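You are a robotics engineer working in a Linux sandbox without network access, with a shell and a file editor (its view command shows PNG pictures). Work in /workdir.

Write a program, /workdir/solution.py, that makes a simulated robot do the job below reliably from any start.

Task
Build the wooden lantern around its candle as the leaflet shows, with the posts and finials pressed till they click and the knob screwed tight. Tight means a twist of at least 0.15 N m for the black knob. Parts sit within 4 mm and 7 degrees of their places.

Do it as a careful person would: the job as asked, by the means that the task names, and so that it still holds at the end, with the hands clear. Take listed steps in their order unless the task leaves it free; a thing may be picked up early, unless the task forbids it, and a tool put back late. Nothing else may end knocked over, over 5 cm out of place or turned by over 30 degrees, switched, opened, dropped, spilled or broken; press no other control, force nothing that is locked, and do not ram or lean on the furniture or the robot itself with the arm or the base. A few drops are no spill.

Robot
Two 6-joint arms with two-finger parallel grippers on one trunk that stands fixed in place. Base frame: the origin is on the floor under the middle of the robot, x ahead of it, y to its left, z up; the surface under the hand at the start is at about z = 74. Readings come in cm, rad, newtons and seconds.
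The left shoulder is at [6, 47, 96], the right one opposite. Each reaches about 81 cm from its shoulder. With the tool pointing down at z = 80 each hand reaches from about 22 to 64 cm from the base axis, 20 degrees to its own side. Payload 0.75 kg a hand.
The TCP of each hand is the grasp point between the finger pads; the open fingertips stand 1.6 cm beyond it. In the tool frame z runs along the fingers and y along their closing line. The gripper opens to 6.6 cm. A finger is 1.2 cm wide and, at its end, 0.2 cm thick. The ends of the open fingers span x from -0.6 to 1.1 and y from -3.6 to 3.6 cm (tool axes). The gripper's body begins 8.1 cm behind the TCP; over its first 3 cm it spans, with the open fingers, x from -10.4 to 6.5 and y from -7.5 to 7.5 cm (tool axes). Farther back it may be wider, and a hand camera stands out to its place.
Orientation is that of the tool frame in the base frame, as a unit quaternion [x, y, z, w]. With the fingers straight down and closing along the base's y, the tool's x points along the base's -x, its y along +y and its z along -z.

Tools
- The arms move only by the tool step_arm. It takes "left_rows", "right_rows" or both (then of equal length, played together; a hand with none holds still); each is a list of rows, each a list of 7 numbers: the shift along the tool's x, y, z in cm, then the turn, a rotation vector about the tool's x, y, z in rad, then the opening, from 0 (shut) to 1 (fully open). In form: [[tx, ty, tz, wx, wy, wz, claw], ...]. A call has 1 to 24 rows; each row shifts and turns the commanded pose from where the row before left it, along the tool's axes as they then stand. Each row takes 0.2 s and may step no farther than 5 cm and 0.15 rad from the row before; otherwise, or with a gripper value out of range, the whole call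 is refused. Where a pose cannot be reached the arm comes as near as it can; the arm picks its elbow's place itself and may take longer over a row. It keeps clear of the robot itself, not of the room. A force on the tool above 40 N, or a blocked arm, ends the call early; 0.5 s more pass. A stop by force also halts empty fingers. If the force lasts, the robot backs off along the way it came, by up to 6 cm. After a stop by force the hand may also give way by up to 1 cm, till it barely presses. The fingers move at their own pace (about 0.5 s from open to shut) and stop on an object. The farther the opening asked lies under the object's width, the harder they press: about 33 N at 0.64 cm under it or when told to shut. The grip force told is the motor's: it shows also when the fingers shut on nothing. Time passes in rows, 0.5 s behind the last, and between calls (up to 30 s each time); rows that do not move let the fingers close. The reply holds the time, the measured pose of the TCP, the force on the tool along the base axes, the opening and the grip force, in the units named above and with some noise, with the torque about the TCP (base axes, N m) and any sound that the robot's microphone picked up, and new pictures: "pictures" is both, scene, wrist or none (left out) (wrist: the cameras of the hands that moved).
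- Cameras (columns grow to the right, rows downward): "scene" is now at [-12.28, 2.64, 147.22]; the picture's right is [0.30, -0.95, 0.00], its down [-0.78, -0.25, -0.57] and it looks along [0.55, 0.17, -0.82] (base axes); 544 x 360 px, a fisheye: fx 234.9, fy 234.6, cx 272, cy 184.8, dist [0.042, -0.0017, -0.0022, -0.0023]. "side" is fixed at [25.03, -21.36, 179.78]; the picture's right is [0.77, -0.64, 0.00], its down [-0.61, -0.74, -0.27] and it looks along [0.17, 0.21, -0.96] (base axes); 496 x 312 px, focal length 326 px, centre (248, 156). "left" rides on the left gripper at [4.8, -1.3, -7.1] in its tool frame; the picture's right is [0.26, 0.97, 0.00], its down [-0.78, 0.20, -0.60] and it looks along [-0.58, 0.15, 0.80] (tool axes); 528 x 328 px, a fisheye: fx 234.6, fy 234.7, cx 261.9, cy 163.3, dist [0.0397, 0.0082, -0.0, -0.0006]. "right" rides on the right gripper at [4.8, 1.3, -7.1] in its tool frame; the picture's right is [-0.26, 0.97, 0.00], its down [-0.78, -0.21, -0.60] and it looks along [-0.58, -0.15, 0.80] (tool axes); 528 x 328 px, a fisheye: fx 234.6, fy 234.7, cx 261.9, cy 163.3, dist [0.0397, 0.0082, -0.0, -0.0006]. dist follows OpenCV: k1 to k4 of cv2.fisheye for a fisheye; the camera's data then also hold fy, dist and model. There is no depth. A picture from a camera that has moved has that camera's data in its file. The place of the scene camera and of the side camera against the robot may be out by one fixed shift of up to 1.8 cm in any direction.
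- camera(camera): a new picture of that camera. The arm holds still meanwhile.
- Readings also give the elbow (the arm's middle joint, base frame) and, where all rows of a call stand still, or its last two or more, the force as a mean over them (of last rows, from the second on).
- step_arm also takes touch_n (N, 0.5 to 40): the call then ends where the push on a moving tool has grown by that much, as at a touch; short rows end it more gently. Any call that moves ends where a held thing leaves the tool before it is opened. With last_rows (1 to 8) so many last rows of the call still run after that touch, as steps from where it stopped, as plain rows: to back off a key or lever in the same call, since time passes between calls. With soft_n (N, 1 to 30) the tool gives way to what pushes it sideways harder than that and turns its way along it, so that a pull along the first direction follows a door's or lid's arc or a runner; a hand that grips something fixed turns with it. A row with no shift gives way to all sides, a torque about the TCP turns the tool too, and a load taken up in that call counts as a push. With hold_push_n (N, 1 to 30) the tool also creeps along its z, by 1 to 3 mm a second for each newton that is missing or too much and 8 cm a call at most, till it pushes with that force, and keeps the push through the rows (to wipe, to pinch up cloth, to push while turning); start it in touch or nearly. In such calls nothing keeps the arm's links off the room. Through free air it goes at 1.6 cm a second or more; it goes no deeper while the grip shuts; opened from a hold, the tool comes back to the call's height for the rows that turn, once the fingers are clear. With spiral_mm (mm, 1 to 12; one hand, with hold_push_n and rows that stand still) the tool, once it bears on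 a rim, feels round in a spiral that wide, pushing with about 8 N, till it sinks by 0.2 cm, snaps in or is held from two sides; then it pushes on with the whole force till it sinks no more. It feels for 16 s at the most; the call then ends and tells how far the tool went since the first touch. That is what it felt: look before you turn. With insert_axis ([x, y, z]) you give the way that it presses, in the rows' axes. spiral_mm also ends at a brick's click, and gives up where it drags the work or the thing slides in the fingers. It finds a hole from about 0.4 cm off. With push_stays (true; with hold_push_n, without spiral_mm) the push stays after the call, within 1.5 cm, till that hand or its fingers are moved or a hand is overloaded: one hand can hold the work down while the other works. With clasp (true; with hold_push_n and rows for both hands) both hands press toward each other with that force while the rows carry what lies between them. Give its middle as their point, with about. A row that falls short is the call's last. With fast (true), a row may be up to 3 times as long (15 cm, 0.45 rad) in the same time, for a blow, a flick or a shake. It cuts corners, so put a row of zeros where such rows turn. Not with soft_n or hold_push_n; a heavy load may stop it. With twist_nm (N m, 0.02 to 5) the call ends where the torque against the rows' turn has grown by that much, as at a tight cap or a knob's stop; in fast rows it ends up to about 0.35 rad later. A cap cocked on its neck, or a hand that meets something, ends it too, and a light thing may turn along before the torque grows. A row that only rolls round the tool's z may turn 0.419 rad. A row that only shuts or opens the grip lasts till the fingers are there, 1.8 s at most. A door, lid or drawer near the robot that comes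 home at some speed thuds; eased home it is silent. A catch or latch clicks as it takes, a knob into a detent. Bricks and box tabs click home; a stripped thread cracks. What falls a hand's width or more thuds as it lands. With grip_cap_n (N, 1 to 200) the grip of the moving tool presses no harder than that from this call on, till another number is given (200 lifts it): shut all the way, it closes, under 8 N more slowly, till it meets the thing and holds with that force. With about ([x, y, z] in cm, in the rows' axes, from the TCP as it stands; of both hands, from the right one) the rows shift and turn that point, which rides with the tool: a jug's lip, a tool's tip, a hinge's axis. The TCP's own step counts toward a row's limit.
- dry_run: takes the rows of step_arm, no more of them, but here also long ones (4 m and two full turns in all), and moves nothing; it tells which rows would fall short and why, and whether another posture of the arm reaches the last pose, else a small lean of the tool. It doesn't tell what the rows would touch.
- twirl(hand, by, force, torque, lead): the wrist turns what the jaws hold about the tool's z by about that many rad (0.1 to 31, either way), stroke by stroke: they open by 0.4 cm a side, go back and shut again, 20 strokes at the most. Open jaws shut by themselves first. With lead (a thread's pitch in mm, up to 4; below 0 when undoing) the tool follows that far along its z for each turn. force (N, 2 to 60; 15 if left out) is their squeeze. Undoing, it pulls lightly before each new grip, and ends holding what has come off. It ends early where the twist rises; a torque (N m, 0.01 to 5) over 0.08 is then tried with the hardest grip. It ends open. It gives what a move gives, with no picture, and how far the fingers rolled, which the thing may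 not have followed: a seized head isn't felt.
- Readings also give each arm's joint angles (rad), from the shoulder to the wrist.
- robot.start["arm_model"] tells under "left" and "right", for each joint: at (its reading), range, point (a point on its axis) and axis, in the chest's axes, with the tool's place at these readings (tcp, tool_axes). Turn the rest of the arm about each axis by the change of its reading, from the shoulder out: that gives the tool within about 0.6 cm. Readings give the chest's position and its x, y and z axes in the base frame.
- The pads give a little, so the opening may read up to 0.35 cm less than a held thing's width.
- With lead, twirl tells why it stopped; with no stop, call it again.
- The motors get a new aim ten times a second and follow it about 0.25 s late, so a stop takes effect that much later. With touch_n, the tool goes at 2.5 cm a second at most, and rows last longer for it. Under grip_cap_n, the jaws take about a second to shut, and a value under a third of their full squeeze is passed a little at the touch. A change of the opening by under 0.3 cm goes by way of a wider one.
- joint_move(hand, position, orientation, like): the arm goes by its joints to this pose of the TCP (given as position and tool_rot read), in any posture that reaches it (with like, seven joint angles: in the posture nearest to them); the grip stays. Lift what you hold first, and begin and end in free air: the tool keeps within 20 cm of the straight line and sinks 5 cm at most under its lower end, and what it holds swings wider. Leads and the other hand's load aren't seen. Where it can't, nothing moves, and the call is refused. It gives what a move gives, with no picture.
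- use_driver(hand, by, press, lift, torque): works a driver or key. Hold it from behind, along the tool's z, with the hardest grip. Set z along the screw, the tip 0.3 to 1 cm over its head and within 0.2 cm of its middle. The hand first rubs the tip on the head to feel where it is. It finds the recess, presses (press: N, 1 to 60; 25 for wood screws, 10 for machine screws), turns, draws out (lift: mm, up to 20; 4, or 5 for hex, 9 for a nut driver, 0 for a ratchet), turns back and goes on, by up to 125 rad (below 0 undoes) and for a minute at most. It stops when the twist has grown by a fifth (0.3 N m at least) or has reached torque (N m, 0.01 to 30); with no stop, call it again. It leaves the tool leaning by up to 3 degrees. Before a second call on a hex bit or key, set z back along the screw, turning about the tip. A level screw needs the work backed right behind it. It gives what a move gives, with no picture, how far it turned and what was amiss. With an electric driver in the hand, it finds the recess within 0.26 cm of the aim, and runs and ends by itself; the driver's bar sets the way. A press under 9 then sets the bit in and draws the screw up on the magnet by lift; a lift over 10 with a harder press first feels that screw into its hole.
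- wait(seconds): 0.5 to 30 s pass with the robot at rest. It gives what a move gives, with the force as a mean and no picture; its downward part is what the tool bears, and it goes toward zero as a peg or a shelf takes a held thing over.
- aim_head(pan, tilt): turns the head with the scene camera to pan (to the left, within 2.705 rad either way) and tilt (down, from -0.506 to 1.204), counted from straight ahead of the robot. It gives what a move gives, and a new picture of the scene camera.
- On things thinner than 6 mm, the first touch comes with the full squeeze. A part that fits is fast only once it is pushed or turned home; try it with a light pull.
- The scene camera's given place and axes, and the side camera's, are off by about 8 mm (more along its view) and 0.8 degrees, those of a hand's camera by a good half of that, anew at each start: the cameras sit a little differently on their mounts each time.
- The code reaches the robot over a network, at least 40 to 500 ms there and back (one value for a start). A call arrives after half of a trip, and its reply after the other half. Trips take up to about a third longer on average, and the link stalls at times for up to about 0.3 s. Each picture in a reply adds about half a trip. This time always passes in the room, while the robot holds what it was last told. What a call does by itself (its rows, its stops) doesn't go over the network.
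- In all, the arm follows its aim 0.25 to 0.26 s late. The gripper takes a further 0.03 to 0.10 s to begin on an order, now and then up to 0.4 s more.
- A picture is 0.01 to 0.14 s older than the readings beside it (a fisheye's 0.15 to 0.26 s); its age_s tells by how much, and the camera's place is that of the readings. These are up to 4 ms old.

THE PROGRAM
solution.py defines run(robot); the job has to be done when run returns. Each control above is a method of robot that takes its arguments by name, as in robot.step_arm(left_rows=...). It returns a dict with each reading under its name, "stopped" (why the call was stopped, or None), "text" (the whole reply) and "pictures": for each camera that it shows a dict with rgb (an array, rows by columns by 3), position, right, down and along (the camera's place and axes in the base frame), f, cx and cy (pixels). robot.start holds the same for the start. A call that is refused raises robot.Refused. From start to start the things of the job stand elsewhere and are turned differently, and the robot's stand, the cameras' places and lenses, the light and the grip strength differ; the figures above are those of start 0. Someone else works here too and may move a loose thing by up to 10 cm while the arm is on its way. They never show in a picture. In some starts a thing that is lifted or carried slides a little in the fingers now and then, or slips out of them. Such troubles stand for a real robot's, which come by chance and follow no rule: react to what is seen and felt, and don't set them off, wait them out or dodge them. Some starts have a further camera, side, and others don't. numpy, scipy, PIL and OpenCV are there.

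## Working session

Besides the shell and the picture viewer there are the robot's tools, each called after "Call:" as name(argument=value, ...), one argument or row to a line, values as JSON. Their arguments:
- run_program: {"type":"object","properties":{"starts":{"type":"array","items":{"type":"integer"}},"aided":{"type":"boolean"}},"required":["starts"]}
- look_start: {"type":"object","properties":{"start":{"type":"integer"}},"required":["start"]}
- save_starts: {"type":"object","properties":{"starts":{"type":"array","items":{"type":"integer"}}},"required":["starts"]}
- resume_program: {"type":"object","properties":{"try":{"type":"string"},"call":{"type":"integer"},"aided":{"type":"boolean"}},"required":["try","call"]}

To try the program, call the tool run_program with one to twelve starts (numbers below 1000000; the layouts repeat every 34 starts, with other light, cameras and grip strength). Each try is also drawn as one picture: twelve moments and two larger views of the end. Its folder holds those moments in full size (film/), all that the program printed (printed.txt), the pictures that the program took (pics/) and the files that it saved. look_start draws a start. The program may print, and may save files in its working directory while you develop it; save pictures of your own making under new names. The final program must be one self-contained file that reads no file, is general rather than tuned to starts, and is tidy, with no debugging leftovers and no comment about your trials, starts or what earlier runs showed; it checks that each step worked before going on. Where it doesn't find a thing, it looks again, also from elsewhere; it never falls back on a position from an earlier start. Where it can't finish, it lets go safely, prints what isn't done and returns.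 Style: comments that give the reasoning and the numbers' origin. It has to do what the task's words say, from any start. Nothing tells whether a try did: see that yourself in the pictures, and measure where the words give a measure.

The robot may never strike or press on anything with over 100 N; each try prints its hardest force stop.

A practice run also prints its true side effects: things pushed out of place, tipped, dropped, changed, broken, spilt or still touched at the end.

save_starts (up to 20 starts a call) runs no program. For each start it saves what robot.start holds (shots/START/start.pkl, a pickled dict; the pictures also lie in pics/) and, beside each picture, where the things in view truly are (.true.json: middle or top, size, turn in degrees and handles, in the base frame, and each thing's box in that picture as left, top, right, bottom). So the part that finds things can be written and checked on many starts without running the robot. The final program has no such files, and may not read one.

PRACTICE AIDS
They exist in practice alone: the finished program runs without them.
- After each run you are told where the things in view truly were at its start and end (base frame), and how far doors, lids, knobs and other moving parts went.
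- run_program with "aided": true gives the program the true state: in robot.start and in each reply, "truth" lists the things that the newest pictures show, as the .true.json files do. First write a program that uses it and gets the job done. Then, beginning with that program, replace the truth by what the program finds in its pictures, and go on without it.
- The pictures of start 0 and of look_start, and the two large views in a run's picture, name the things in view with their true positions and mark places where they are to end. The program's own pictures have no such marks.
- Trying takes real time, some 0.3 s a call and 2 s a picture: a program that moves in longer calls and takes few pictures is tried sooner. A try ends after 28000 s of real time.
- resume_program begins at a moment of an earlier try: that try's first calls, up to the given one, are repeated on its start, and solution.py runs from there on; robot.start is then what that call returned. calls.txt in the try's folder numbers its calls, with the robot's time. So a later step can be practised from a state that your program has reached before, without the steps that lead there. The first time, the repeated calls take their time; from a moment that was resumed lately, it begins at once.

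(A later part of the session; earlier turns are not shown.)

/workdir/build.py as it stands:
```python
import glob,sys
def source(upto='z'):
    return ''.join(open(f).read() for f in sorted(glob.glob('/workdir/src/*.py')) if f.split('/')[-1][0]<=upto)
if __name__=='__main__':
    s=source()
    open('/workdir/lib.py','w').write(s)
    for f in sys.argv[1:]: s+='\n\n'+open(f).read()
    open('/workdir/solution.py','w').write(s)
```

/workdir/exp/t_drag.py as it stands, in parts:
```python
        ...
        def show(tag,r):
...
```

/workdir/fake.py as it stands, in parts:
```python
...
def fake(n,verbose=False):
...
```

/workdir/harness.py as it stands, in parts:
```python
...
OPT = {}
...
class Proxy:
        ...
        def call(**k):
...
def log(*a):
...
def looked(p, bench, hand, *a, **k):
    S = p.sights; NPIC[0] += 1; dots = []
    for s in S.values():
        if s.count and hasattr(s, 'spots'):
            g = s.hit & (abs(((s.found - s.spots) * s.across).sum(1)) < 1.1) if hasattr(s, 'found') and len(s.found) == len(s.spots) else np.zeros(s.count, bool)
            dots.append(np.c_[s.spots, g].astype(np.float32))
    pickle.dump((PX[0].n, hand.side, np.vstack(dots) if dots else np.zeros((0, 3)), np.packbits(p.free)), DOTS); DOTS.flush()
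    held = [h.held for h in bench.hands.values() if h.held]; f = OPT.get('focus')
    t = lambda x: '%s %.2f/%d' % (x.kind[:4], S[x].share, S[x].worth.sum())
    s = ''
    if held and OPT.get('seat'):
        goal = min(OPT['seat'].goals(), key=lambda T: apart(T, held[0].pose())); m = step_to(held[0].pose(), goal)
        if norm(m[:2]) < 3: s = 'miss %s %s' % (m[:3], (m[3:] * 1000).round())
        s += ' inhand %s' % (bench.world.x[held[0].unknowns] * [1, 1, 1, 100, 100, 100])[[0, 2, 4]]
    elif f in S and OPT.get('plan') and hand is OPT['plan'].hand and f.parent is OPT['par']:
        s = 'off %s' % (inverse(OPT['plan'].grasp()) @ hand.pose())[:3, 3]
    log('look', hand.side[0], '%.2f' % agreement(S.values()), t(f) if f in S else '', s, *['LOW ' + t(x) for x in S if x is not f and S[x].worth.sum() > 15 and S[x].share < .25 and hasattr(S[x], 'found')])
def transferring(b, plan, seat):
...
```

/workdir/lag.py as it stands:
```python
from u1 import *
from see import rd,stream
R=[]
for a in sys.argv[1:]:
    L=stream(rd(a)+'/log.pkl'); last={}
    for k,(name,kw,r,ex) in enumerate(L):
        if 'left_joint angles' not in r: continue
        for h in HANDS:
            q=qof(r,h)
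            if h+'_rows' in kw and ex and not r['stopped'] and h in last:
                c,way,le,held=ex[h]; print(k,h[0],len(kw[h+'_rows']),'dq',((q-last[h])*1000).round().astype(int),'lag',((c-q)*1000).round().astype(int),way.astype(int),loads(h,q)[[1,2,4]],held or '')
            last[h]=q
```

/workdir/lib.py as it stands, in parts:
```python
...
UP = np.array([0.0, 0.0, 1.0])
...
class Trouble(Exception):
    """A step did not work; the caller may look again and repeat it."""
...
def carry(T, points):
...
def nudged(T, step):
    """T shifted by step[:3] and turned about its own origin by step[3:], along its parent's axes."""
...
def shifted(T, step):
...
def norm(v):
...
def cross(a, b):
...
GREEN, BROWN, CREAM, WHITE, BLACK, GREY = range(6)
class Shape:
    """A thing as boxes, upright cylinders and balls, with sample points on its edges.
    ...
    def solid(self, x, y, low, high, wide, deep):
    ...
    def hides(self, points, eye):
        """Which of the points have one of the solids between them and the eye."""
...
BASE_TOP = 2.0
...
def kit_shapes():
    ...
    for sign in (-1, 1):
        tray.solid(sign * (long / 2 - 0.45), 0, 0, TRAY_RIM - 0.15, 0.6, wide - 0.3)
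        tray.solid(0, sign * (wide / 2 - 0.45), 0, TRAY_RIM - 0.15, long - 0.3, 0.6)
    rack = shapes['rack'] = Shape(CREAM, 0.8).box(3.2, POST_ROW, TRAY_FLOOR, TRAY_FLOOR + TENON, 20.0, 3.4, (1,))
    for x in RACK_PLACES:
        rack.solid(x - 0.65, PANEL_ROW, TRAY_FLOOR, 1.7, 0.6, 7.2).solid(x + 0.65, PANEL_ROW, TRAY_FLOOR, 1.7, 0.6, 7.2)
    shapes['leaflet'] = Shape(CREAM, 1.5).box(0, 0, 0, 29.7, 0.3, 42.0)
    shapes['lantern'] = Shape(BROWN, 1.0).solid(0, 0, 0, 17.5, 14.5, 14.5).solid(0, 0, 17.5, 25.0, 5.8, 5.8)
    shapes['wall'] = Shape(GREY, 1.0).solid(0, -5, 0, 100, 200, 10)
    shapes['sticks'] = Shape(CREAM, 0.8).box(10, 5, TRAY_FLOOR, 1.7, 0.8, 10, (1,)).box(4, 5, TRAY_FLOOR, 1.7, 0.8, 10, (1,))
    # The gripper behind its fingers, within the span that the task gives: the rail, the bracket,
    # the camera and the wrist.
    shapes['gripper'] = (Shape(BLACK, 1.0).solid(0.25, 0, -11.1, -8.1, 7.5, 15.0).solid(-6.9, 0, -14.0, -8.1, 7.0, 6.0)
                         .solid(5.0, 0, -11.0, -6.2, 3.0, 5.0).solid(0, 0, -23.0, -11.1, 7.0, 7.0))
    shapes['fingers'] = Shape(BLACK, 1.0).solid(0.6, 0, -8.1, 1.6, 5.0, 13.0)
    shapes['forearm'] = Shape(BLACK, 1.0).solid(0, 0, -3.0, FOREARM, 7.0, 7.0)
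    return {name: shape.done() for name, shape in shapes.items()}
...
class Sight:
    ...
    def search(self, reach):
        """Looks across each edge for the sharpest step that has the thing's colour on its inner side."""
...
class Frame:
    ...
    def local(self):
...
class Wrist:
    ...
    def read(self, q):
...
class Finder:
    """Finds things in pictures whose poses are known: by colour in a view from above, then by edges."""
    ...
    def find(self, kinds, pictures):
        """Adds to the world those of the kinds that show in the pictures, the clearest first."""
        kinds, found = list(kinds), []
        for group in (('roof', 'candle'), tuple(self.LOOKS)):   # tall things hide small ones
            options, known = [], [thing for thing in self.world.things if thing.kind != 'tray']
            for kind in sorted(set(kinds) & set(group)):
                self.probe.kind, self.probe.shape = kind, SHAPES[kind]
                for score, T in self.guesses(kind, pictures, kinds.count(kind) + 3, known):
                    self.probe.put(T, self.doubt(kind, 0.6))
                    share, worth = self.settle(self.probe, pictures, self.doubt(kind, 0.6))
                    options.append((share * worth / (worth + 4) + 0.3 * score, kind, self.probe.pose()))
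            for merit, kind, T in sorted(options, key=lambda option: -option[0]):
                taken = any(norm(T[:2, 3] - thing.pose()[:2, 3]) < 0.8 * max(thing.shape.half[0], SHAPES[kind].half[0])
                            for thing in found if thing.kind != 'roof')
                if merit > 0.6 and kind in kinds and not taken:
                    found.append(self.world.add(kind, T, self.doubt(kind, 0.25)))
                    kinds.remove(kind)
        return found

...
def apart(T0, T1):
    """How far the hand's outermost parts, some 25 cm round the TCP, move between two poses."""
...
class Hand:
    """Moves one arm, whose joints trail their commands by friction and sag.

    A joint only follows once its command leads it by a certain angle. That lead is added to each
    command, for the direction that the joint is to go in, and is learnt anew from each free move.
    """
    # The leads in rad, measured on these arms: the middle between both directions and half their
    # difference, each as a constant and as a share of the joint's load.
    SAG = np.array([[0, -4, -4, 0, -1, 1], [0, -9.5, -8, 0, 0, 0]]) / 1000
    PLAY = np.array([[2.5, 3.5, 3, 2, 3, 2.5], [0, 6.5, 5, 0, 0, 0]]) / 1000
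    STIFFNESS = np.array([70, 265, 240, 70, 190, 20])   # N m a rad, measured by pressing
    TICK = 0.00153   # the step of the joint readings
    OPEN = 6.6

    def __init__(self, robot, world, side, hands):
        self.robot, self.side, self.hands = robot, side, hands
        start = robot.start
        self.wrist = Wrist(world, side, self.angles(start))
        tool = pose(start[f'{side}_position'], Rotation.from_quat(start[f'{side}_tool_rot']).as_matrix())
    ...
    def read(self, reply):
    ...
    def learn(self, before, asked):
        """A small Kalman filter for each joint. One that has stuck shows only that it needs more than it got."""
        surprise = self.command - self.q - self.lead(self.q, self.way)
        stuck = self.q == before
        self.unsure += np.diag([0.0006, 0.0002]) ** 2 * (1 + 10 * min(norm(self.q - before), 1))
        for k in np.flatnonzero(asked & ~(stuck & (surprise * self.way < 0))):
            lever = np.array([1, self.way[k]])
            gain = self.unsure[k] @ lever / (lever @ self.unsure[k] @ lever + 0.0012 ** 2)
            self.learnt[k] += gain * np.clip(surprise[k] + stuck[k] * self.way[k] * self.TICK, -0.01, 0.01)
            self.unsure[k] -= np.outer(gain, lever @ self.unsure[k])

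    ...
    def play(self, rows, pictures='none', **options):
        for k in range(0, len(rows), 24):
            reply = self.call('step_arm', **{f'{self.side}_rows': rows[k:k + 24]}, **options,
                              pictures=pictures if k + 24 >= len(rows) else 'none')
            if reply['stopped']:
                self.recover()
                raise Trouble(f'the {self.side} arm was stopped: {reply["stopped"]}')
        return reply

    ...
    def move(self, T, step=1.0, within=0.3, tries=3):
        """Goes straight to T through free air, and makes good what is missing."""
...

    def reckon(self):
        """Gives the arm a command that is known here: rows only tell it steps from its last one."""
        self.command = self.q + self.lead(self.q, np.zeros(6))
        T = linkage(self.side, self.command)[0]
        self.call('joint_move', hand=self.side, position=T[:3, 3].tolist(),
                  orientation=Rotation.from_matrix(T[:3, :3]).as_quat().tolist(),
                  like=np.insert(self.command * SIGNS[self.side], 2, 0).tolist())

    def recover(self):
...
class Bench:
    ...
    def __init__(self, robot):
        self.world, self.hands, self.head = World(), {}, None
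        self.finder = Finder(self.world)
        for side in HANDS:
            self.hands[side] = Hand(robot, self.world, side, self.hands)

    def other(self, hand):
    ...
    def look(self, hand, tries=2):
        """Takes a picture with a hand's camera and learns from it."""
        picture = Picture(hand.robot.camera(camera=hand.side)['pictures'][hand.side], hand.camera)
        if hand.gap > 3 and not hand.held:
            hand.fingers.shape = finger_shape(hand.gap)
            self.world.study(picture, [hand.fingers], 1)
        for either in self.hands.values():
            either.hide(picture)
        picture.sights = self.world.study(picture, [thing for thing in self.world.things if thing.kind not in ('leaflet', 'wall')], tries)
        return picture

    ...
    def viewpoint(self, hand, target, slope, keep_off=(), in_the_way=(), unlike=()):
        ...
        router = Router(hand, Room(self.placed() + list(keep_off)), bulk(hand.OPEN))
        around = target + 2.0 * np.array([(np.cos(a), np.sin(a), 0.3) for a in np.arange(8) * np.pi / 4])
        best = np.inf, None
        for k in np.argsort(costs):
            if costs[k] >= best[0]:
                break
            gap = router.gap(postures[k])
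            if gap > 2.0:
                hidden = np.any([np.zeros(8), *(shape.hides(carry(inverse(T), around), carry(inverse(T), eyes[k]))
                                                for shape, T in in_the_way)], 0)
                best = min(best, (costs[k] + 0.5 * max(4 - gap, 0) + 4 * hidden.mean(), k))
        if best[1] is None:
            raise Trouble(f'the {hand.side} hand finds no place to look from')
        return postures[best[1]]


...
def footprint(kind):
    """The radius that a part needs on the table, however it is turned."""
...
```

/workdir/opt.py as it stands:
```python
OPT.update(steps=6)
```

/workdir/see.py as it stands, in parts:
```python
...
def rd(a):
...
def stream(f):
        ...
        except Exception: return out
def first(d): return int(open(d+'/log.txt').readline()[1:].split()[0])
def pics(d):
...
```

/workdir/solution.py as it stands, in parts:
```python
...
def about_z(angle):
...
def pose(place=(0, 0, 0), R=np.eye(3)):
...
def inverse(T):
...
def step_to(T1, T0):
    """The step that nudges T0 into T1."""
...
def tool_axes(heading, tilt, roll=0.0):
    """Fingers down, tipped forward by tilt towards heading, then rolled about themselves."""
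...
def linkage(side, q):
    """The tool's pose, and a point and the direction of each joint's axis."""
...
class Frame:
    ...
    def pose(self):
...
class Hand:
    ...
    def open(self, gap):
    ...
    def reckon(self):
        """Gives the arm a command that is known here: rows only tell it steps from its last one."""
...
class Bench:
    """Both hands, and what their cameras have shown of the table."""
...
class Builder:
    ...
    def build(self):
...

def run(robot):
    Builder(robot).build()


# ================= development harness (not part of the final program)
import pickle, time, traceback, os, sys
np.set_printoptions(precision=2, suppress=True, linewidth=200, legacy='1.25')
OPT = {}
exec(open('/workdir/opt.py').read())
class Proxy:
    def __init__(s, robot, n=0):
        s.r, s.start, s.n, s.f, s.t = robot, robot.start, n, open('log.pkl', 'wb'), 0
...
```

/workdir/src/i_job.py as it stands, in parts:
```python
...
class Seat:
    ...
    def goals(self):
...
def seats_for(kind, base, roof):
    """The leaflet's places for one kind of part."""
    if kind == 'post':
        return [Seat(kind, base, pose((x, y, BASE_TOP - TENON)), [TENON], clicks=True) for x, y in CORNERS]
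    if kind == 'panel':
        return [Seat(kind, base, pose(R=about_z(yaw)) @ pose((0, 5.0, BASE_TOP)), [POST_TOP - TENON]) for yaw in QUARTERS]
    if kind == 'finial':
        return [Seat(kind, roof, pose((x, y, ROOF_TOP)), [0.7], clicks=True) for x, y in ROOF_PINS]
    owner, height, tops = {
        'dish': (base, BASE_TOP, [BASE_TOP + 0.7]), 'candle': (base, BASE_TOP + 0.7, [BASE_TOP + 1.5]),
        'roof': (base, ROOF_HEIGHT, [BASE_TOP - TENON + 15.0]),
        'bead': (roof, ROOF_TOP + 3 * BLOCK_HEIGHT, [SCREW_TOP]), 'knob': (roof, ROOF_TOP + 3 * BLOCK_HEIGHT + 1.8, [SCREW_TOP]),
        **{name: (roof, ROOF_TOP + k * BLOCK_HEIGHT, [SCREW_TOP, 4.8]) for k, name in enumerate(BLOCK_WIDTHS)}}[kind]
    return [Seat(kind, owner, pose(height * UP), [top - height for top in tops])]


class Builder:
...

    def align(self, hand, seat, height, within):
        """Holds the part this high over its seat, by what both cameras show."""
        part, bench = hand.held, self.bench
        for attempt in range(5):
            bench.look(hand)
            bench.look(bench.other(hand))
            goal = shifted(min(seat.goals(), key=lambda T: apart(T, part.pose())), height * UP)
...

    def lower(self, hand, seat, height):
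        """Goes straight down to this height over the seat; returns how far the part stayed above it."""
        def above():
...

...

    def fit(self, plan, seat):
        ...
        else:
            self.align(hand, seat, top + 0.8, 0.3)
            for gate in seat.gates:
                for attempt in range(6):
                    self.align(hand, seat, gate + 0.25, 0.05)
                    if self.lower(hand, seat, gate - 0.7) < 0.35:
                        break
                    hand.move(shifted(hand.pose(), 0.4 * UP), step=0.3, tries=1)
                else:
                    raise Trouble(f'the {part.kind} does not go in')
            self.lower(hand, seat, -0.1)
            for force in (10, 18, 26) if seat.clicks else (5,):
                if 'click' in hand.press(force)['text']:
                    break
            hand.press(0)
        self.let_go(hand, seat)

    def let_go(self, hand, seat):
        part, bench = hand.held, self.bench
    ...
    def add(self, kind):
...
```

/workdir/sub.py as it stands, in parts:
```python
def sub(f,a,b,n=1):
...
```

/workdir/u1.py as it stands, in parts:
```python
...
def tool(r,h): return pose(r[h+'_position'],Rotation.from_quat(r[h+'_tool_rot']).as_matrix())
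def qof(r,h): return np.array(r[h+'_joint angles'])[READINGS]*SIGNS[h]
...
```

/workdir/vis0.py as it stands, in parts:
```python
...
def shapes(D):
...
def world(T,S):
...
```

View /workdir/v/a.png

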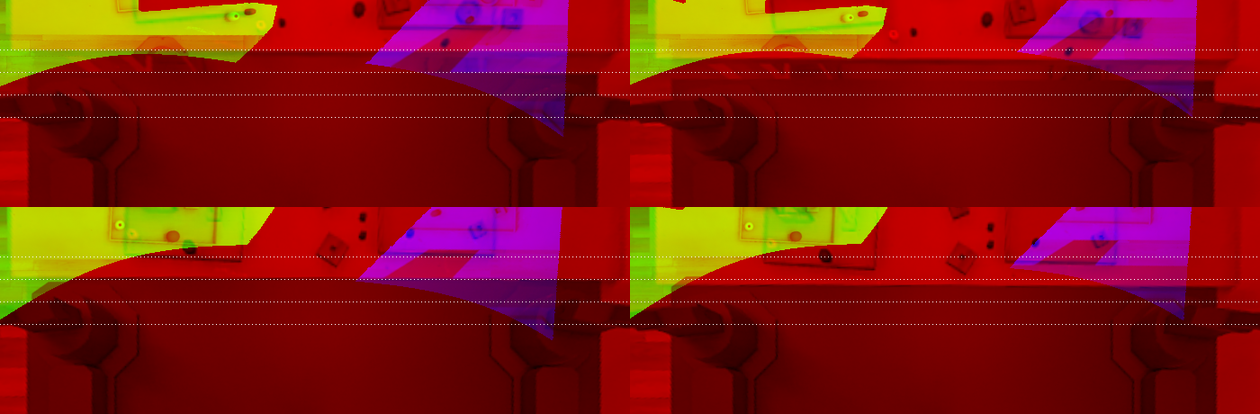

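```bash
cd /workdir; cp solution.py /tmp/sol_keep.py; python - <<'E'
import build
open('solution.py','w').write(build.source()+'''
def run(robot):
    b=Bench(robot); h=b.hands['left']; h.reckon(); T0=linkage('left',h.command)[0]
    for y in (15,):
      for x in (12,15,16,17,18,19,20,21,22,24):
        T=pose((x,y,92),tool_axes(np.pi,0)@about_z(0)); T=pose((x,y,92),tool_axes(0,0))
        rows=[[*step_to(inverse(T0)@T,pose()).tolist(),0.3]]+[[0,0,1.0,0,0,0,0.3]]*18
        t=robot.dry_run(left_rows=rows)['text']
        print(x,y,t[:150].replace('\\n',' '))
''')
E
```

```text
(no output)
```

Call:
run_program(
  starts=[39],
  aided=true,
)

```text
start 39: the program ran to its end; ended at 4 s after 11 calls; force stops 0; side effects: none; picture: runs/013_start39/film.png
truly, at the start (base frame, cm): lantern base middle [54.9, 1.0, 75.3], turned 11.0 degrees; candle dish middle [48.6, -35.3, 75.2], turned 93.0 degrees; battery candle middle [56.8, -34.4, 78.9], turned -153.0 degrees; cross panel middle [38.5, 36.9, 80.9], turned -93.0 degrees; cross panel middle [43.7, 36.6, 80.9], turned -93.0 degrees; cross panel middle [48.9, 36.3, 80.9], turned -93.0 degrees; cross panel middle [54.1, 36.0, 80.9], turned -93.0 degrees; roof plate middle [52.8, -19.4, 79.6], turned -178.0 degrees; large roof block middle [28.9, -4.3, 74.6], turned 148.0 degrees; medium roof block middle [41.7, -3.4, 74.6], turned -158.0 degrees; small roof block middle [33.5, -38.8, 75.1], turned 25.0 degrees; white bead middle [31.5, 42.7, 75.4], turned -122.0 degrees; corner post middle [37.8, 23.9, 82.0], turned -93.0 degrees; corner post middle [43.0, 23.6, 82.0], turned -93.0 degrees; corner post middle [48.2, 23.3, 82.0], turned -93.0 degrees; corner post middle [53.4, 23.0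, 82.0], turned -93.0 degrees
truly, at the end (base frame, cm): lantern base middle [54.9, 1.0, 75.3], turned 11.0 degrees; candle dish middle [48.6, -35.3, 75.2], turned 93.0 degrees; battery candle middle [56.8, -34.4, 78.9], turned -153.0 degrees; cross panel middle [38.5, 36.9, 80.9], turned -93.0 degrees; cross panel middle [43.7, 36.6, 80.9], turned -93.0 degrees; cross panel middle [48.9, 36.3, 80.9], turned -93.0 degrees; cross panel middle [54.1, 36.0, 80.9], turned -93.0 degrees; roof plate middle [52.8, -19.4, 79.6], turned -178.0 degrees; large roof block middle [28.9, -4.3, 74.6], turned 148.0 degrees; medium roof block middle [41.7, -3.4, 74.6], turned -158.0 degrees; small roof block middle [33.5, -38.8, 75.1], turned 25.0 degrees; white bead middle [31.5, 42.7, 75.4], turned -122.0 degrees; corner post middle [37.8, 23.9, 82.0], turned -93.0 degrees; corner post middle [43.0, 23.6, 82.0], turned -93.0 degrees; corner post middle [48.2, 23.3, 82.0], turned -93.0 degrees; corner post middle [53.4, 23.0, 82.0], turned -93.0 degrees
12 15 left hand would fall short: row 8, 9, 10, 11, 12, 13, 14, 15, 16, 17, 18, 19 (row 8: the arm would meet the robot's body; short by 0.4 cm and 0.0 rad;
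15 15 left hand would fall short: row 8, 9, 10, 11, 12, 13, 14, 15, 16, 17, 18, 19 (row 8: the arm would meet the robot's body; short by 0.4 cm and 0.0 rad;
16 15 left hand would fall short: row 8, 9, 10, 11, 12, 13, 14, 15, 16, 17, 18, 19 (row 8: the arm would meet the robot's body; short by 0.4 cm and 0.0 rad;
17 15 left hand would fall short: row 8, 9, 10, 11, 12, 13, 14, 15, 16, 17, 18, 19 (row 8: the arm would meet the robot's body; short by 0.4 cm and 0.0 rad;
18 15 left hand would fall short: row 8, 9, 10, 11, 12, 13, 14, 15, 16, 17, 18, 19 (row 8: the arm would meet the robot's body; short by 0.4 cm and 0.0 rad;
19 15 left hand would fall short: row 11, 12, 13, 14, 15, 16, 17, 18, 19 (row 11: the arm would meet the robot's body; short by 1.0 cm and 0.0 rad; no clear
20 15 left hand would fall short: row 14, 15, 16, 17, 18, 19 (row 14: the arm would meet the robot's body; short by 0.5 cm and 0.0 rad; no clear posture rea
21 15 left hand would fall short: row 17, 18, 19 (row 17: the arm would meet the robot's body; short by 0.7 cm and 0.0 rad; no clear posture reaches the las
22 15 left hand would fall short: row 17, 18, 19 (row 17: the arm would meet the robot's body; short by 0.7 cm and 0.0 rad; no clear posture reaches the las
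24 15 left hand would fall short: row 18, 19 (row 18: the arm would meet the robot's body; short by 0.5 cm and 0.0 rad; no clear posture reaches the last po
```

```bash
cd /workdir; export OMP_NUM_THREADS=1 OPENBLAS_NUM_THREADS=1; python lag.py 42:12 | sed 's/  */ /g' | awk '$1>=155 && $1<=192 && $2=="r"' | cut -d'[' -f1-4; python lag.py 39:12 | sed 's/  */ /g' | awk '$1>=102 && $1<=133 && $2=="r"' | cut -d'[' -f1-4
```

```text
155 r 24 dq [ 537 -273 164 321 229 -746] lag [ 161 26 251 140 -257 -284] [ 1 1 1 1 -1 -1] 
156 r 9 dq [ 156 33 255 138 -257 -281] lag [ 5 -7 -4 2 0 -3] [ 1 1 1 1 -1 -1] 
159 r 4 dq [ 14 21 -53 -72 42 63] lag [ 4 -4 -18 -2 5 6] [ 1 1 -1 -1 1 1] 
160 r 3 dq [ 0 6 0 0 14 4] lag [ 4 -9 -1 3 -5 3] [1 1 1 1 1 1] 
165 r 3 dq [ 0 12 2 -2 -9 0] lag [ 5 -10 -1 7 -13 -8] [ 1 1 1 1 -1 -1] 
166 r 3 dq [ 1 -4 2 7 -14 -18] lag [ 5 -37 -3 2 -6 5] [ 1 -1 1 1 -1 -1] 
169 r 3 dq [ 0 -1 -4 -8 0 14] lag [ 5 -36 -14 1 1 4] [ 1 -1 -1 -1 1 1] 
170 r 3 dq [ 2 -2 5 0 2 -7] lag [ 3 -5 -2 7 1 3] [ 1 1 1 1 1 -1] 
173 r 3 dq [-2 3 -1 8 4 6] lag [ 1 -7 -19 1 -1 5] [-1 1 -1 1 1 1] 
174 r 3 dq [ 0 0 -2 -3 -4 5] lag [ 1 -7 -18 -2 -6 0] [-1 1 -1 -1 -1 1] 
177 r 4 dq [ -1 7 2 10 -19 -7] lag [ 2 4 -3 1 -5 -3] [-1 1 1 1 -1 -1] 
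178 r 3 dq [ 0 -5 0 -10 14 7] lag [ 2 -39 -3 6 -6 3] [-1 -1 1 -1 1 1] 
181 r 2 dq [ 1 -3 0 0 2 -4] lag [ 6 -38 -3 0 -1 0] [ 1 -1 1 -1 1 -1] 
182 r 2 dq [ 2 0 3 -2 1 -3] lag [ 4 -7 -6 1 -1 3] [ 1 1 1 -1 1 -1] 
185 r 3 dq [ 0 1 -10 0 6 2] lag [ -1 -6 -12 7 -7 3] [-1 1 -1 1 1 1] 
186 r 2 dq [-5 2 12 9 -9 -4] lag [ 1 -8 -6 1 -5 2] [-1 1 1 1 -1 -1] 
189 r 3 dq [ 7 -2 -7 -9 5 5] lag [ 2 -38 -12 5 -3 1] [ 1 -1 -1 -1 1 1] 
190 r 2 dq [-4 -1 3 5 -3 -1] lag [ 0 -37 -3 5 -5 -1] [-1 -1 1 1 -1 -1] 
102 r 24 dq [ 557 85 -647 157 513 -892] lag [ 227 220 -20 42 -250 -320] [ 1 1 -1 1 -1 -1] 
103 r 10 dq [ 225 232 -11 42 -244 -323] lag [ 2 -12 -9 0 -6 3] [ 1 1 -1 1 -1 -1] 
106 r 3 dq [ 0 2 14 0 -23 2] lag [ 2 -14 4 0 -12 5] [ 1 1 1 1 -1 1] 
107 r 2 dq [ 2 0 11 0 -14 0] lag [ 0 -43 -3 0 -2 0] [ 1 -1 1 1 -1 -1] 
110 r 2 dq [-2 -4 0 0 2 -2] lag [ -4 -7 -20 0 8 -1] [-1 1 -1 1 1 -1] 
111 r 2 dq [ 2 4 -11 -2 15 2] lag [ 1 -8 -15 2 0 -3] [ 1 1 -1 1 1 -1] 
116 r 3 dq [ 0 9 4 0 -21 -2] lag [-6 -8 -3 3 -2 0] [-1 1 1 1 -1 -1] 
117 r 2 dq [-5 1 -2 5 4 -2] lag [ -4 -9 -15 1 2 2] [-1 1 -1 1 1 -1] 
120 r 2 dq [ 3 2 -4 -7 0 0] lag [ 2 -11 -11 2 4 2] [ 1 1 -1 -1 1 -1] 
121 r 2 dq [0 0 2 7 5 0] lag [ 2 -44 -1 1 0 2] [ 1 -1 1 1 1 -1] 
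124 r 2 dq [ 2 -3 2 -3 -5 4] lag [ 0 -43 -2 1 -3 2] [ 1 -1 1 -1 -1 1] 
125 r 2 dq [-4 -2 0 0 0 -2] lag [ -3 -5 -16 1 4 -2] [-1 1 -1 -1 1 -1] 
128 r 2 dq [ 4 2 0 0 -4 4] lag [ 0 -6 -16 1 8 -6] [ 1 1 -1 -1 1 -1] 
129 r 2 dq [-4 1 0 5 2 -9] lag [ -3 -7 -16 -4 7 3] [-1 1 -1 -1 1 -1] 
132 r 4 dq [ 0 14 7 -2 -23 0] lag [-3 -4 -7 -2 3 3] [-1 1 1 -1 -1 -1] 
133 r 2 dq [ 0 2 -2 0 2 0] lag [-3 -6 -5 -2 -6 3] [-1 1 1 -1 -1 -1] 
```

```bash
cd /workdir; export OMP_NUM_THREADS=1 OPENBLAS_NUM_THREADS=1; cat > u21.py <<'E'
from u1 import *
from see import rd,stream
L=stream(rd('39:12')+'/log.pkl'); h='right'; last=None
for k in range(102,136):
    name,kw,r,ex=L[k]
    if h+'_rows' not in kw: continue
    q=qof(r,h); T,p,a=linkage(h,q); F=np.array(r.get(h+'_mean force',r[h+'_ft_force'])); M=np.array(r[h+'_torque']); J=np.c_[cross(a,T[:3,3]-p)/100,a]; c=ex[h][0]
    tau=-(J@np.r_[F,M]); 
    if last is not None: print(k,'dc',((c-lc)*1000).round().astype(int),'dq',((q-last)*1000).round().astype(int),'lag',((c-q)*1000).round().astype(int),'tau/K',(tau/Hand.STIFFNESS*1000).round().astype(int),'tcp',(tool(r,h)[:3,3]-T[:3,3]).round(2))
    last=q; lc=c
E
python u21.py | sed 's/  */ /g'
```

```text
103 dc [0 0 0 0 0 0] dq [ 225 232 -11 42 -244 -323] lag [ 2 -12 -9 0 -6 3] tau/K [-11 0 -4 -2 -5 1] tcp [ 0.04 0.01 -0.02]
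106 dc [ 0 0 27 0 -29 5] dq [ 0 2 14 0 -23 2] lag [ 2 -14 4 0 -12 5] tau/K [ 3 4 2 1 -1 1] tcp [0. 0.06 0.05]
107 dc [ 0 -29 4 0 -4 -5] dq [ 2 0 11 0 -14 0] lag [ 0 -43 -3 0 -2 0] tau/K [-4 -2 8 0 9 2] tcp [0.08 0.03 0.06]
110 dc [ -6 32 -17 0 12 -3] dq [-2 -4 0 0 2 -2] lag [ -4 -7 -20 0 8 -1] tau/K [ 3 -3 -8 1 -7 -1] tcp [ 0.02 0.02 -0.06]
111 dc [ 7 3 -6 0 7 0] dq [ 2 4 -11 -2 15 2] lag [ 1 -8 -15 2 0 -3] tau/K [ -3 -5 -13 -3 -10 -2] tcp [-0.04 0.01 -0.02]
116 dc [ -7 9 17 0 -23 1] dq [ 0 9 4 0 -21 -2] lag [-6 -8 -3 3 -2 0] tau/K [10 6 5 3 1 -1] tcp [ 0.07 -0.04 -0.01]
117 dc [ -3 0 -14 3 9 0] dq [-5 1 -2 5 4 -2] lag [ -4 -9 -15 1 2 2] tau/K [ 4 -4 -12 2 -9 4] tcp [ 0.06 -0.01 -0.05]
120 dc [ 9 0 0 -5 1 0] dq [ 3 2 -4 -7 0 0] lag [ 2 -11 -11 2 4 2] tau/K [-2 0 -2 -1 -2 -2] tcp [-0.04 -0.02 -0.04]
121 dc [ 0 -34 12 5 1 0] dq [0 0 2 7 5 0] lag [ 2 -44 -1 1 0 2] tau/K [ 0 -3 8 2 10 2] tcp [-0.01 0.01 0.02]
124 dc [ 0 -2 1 -2 -8 4] dq [ 2 -3 2 -3 -5 4] lag [ 0 -43 -2 1 -3 2] tau/K [ 0 -3 9 -1 10 -1] tcp [0.09 0.01 0.08]
125 dc [ -7 36 -14 0 7 -6] dq [-4 -2 0 0 0 -2] lag [ -3 -5 -16 1 4 -2] tau/K [-4 1 -4 -1 -5 -1] tcp [-0.03 0.03 -0.03]
128 dc [7 1 0 0 0 0] dq [ 4 2 0 0 -4 4] lag [ 0 -6 -16 1 8 -6] tau/K [ 4 4 1 0 -2 -1] tcp [0.05 0.01 0.01]
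129 dc [-7 0 0 0 1 0] dq [-4 1 0 5 2 -9] lag [ -3 -7 -16 -4 7 3] tau/K [ 2 0 -5 1 -5 -1] tcp [ 0.02 0.01 -0.03]
132 dc [ 0 17 16 0 -27 0] dq [ 0 14 7 -2 -23 0] lag [-3 -4 -7 -2 3 3] tau/K [ 0 6 5 0 1 -1] tcp [-0.01 -0.02 -0.07]
133 dc [ 0 0 0 0 -6 0] dq [ 0 2 -2 0 2 0] lag [-3 -6 -5 -2 -6 3] tau/K [-10 3 -7 -3 -8 -3] tcp [-0. 0. -0.02]
134 dc [ 2 11 9 3 8 0] dq [ 0 0 0 -2 -3 2] lag [-1 5 4 4 6 0] tau/K [ 1 28 19 6 5 2] tcp [-0.03 -0.01 -0.04]
135 dc [ 0 -29 -13 -2 -4 2] dq [ 0 0 -2 0 1 1] lag [ -1 -25 -7 1 1 1] tau/K [-1 1 7 0 6 0] tcp [-0.07 -0.02 -0.06]
```

```bash
cd /workdir; export OMP_NUM_THREADS=1 OPENBLAS_NUM_THREADS=1
python - <<'E'
from sub import sub
sub('b',"    shapes['wall'] =","    # The robot's own stand, with the margin at which the arms refuse to go nearer.\n    shapes['stand'] = Shape(BLACK, 1.0).solid(-6, 0, 0, 85.0, 50, 130)\n    shapes['wall'] =")
sub('g','''        self.finder = Finder(self.world)
''','''        self.finder = Finder(self.world)
        self.stand = self.world.add('stand', pose(), np.zeros(6))
''')
sub('g',"[thing for thing in self.world.things if thing.kind not in ('leaflet', 'wall')]","[thing for thing in self.world.things if thing.kind not in ('leaflet', 'wall', 'stand')]")
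sub('g',"for shape, T in in_the_way)], 0)","for shape, T in [*in_the_way, (self.stand.shape, pose())])], 0)")
sub('g',"np.any([np.zeros(8), *(shape.hides(carry(inverse(T), around), carry(inverse(T), eyes[k]))\n                                                for shape, T in [*in_the_way, (self.stand.shape, pose())])], 0)","np.any([shape.hides(carry(inverse(T), around), carry(inverse(T), eyes[k]))\n                                 for shape, T in [*in_the_way, (self.stand.shape, pose())]], 0)")
sub('d',"if thing.kind != 'tray']","if thing.kind not in ('tray', 'wall', 'stand')]")
sub('f',"""            if reply['stopped']:
                self.recover()
                raise Trouble(f'the {self.side} arm was stopped: {reply["stopped"]}')
""","""            if reply['stopped'] or 'out of reach' in reply['text']:
                self.recover()
                raise Trouble(f'the {self.side} arm was stopped: {reply["stopped"] or "out of reach"}')
""")
sub('f',"lever @ self.unsure[k] @ lever + 0.0012 ** 2)","lever @ self.unsure[k] @ lever + self.SCATTER[k] ** 2)")
sub('f',"    STIFFNESS =","    SCATTER = np.array([1.2, 2, 2.5, 3, 3.5, 3]) / 1000   # of a lead from move to move\n    STIFFNESS =")
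sub('f',"[[2.5, 3.5, 3, 2, 3, 2.5], [0, 6.5, 5, 0, 0, 0]]","[[2.1, 3.5, 2.5, 1.2, 2, 1.2], [0, 7.5, 5, 0, 0, 0]]")
sub('f','''    def reckon(self):''','''    def feel(self, force, width):
        """Feels for a hole in a spiral of this width in mm, pushing straight down."""
        down = -self.pose()[2, :3]
        reply = self.call('step_arm', **{f'{self.side}_rows': self.rows(self.command) * 2}, pictures='none',
                          hold_push_n=force, spiral_mm=width, insert_axis=down.tolist())
        self.command = self.q   # the spiral leaves the command where the tool is
        return reply

    def reckon(self):''')
s=open('src/i_job.py').read()
a=s.index('    def align(self'); b=s.index('    def lower(self')
s=s[:a]+'''    def align(self, hand, seat, height, within, tries=3):
        """Holds the part this high over its seat, by what both cameras show."""
        part, bench = hand.held, self.bench
        for attempt in range(tries + 1):
            bench.look(hand)
            bench.look(bench.other(hand))
            miss = step_to(shifted(min(seat.goals(), key=lambda T: apart(T, part.pose())), height * UP), part.pose())
            if attempt == tries or (norm(miss[:2]) + abs(miss[5]) * footprint(part.kind) < within
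                                    and -0.6 < miss[2] < 0.2 and norm(miss[3:5]) < 0.015):
                return
            miss[2] = miss[2] if miss[2] > 0.2 else min(miss[2], 0)   # rising would have to overcome the shoulder's friction
            hand.move(nudged(part.pose(), miss) @ inverse(part.local()), step=0.6, tries=1)

'''+s[b:]
a=s.index("            self.align(hand, seat, top + 0.8, 0.3)"); b=s.index("            self.lower(hand, seat, -0.1)\n            for force")
s=s[:a]+'''            for gate in seat.gates:
                for attempt in range(4):
                    self.align(hand, seat, gate + 0.4, 0.1)
                    if self.lower(hand, seat, gate - 0.7) < 0.35:
                        break
                    bench.look(hand)
                    bench.look(bench.other(hand))
                    hand.feel(8, 4)
                    bench.look(hand)
                    bench.look(bench.other(hand))
                    if part.pose()[2, 3] - seat.pose()[2, 3] < gate - 0.35:
                        break
                    hand.move(shifted(hand.pose(), 0.5 * UP), step=0.3, tries=1)
                else:
                    raise Trouble(f'the {part.kind} does not go in')
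'''+s[b:]
open('src/i_job.py','w').write(s)
sub('i',"(base, BASE_TOP + 0.7, [BASE_TOP + 1.5])","(base, BASE_TOP + 0.75, [BASE_TOP + 1.5])")
E
python - <<'E'
s=open('/workdir/harness.py').read()
s=s.replace("*['LOW ' + t(x) for x in S if x is not f and","*['LOW ' + t(x) for x in S if x is not f and x.kind not in ('tray','sticks','rack') and")
open('/workdir/harness.py','w').write(s)
E
cat > lg.py <<'E'
# lg.py START[:RUN] [from-regex] [n]: compact log
import sys,re
from see import rd
t=open(rd(sys.argv[1])+'/log.txt').read().split('\n'); k=0
if len(sys.argv)>2: k=next(i for i,l in enumerate(t) if re.search(sys.argv[2],l))
out=[]
for l in t[k:]:
    if l.startswith('  ') and 'Trouble' not in l and '--tb' not in sys.argv: continue
    l=re.sub(r' +',' ',l).replace('[ ','[').replace(' ]',']').replace('0.','.').replace('look ','').replace('-. ','0 ')
    l=re.sub(r'^\[(\d+) \d+s\]',r'\1',l)
    if out and re.match(r'\d+ [lr] ',l) and re.match(r'\d+ [lr] ',out[-1]) and 'miss' in l and 'miss' in out[-1] and int(l.split()[0])==int(out[-1].split()[0])+1:
        out[-1]=out[-1].split(' miss')[0]+' '+l.split(' ',1)[1]
    else: out.append(l[:330])
print('\n'.join(out[:int(sys.argv[3]) if len(sys.argv)>3 else 999]))
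E
python fake.py 5 8;  echo "OPT.update(steps=13)" > opt.py; python build.py harness.py
```

```text
5 ok site [32.  4.] t 907 cpu 79 pics 228 moves 23 hard: bas:l:2.8 fin:r:4.7
8 ok site [31.  4.] t 1003 cpu 84 pics 240 moves 25 hard: fin:r:5.3
```

```bash
cd /workdir; cat opt.py; wc -l src/*.py harness.py
```

```text
OPT.update(steps=13)
  173 src/a_geometry.py
  215 src/b_shapes.py
  392 src/c_vision.py
  155 src/d_finding.py
  125 src/e_room.py
  192 src/f_hand.py
  138 src/g_bench.py
  149 src/h_plan.py
  268 src/i_job.py
   80 harness.py
 1887 total
```

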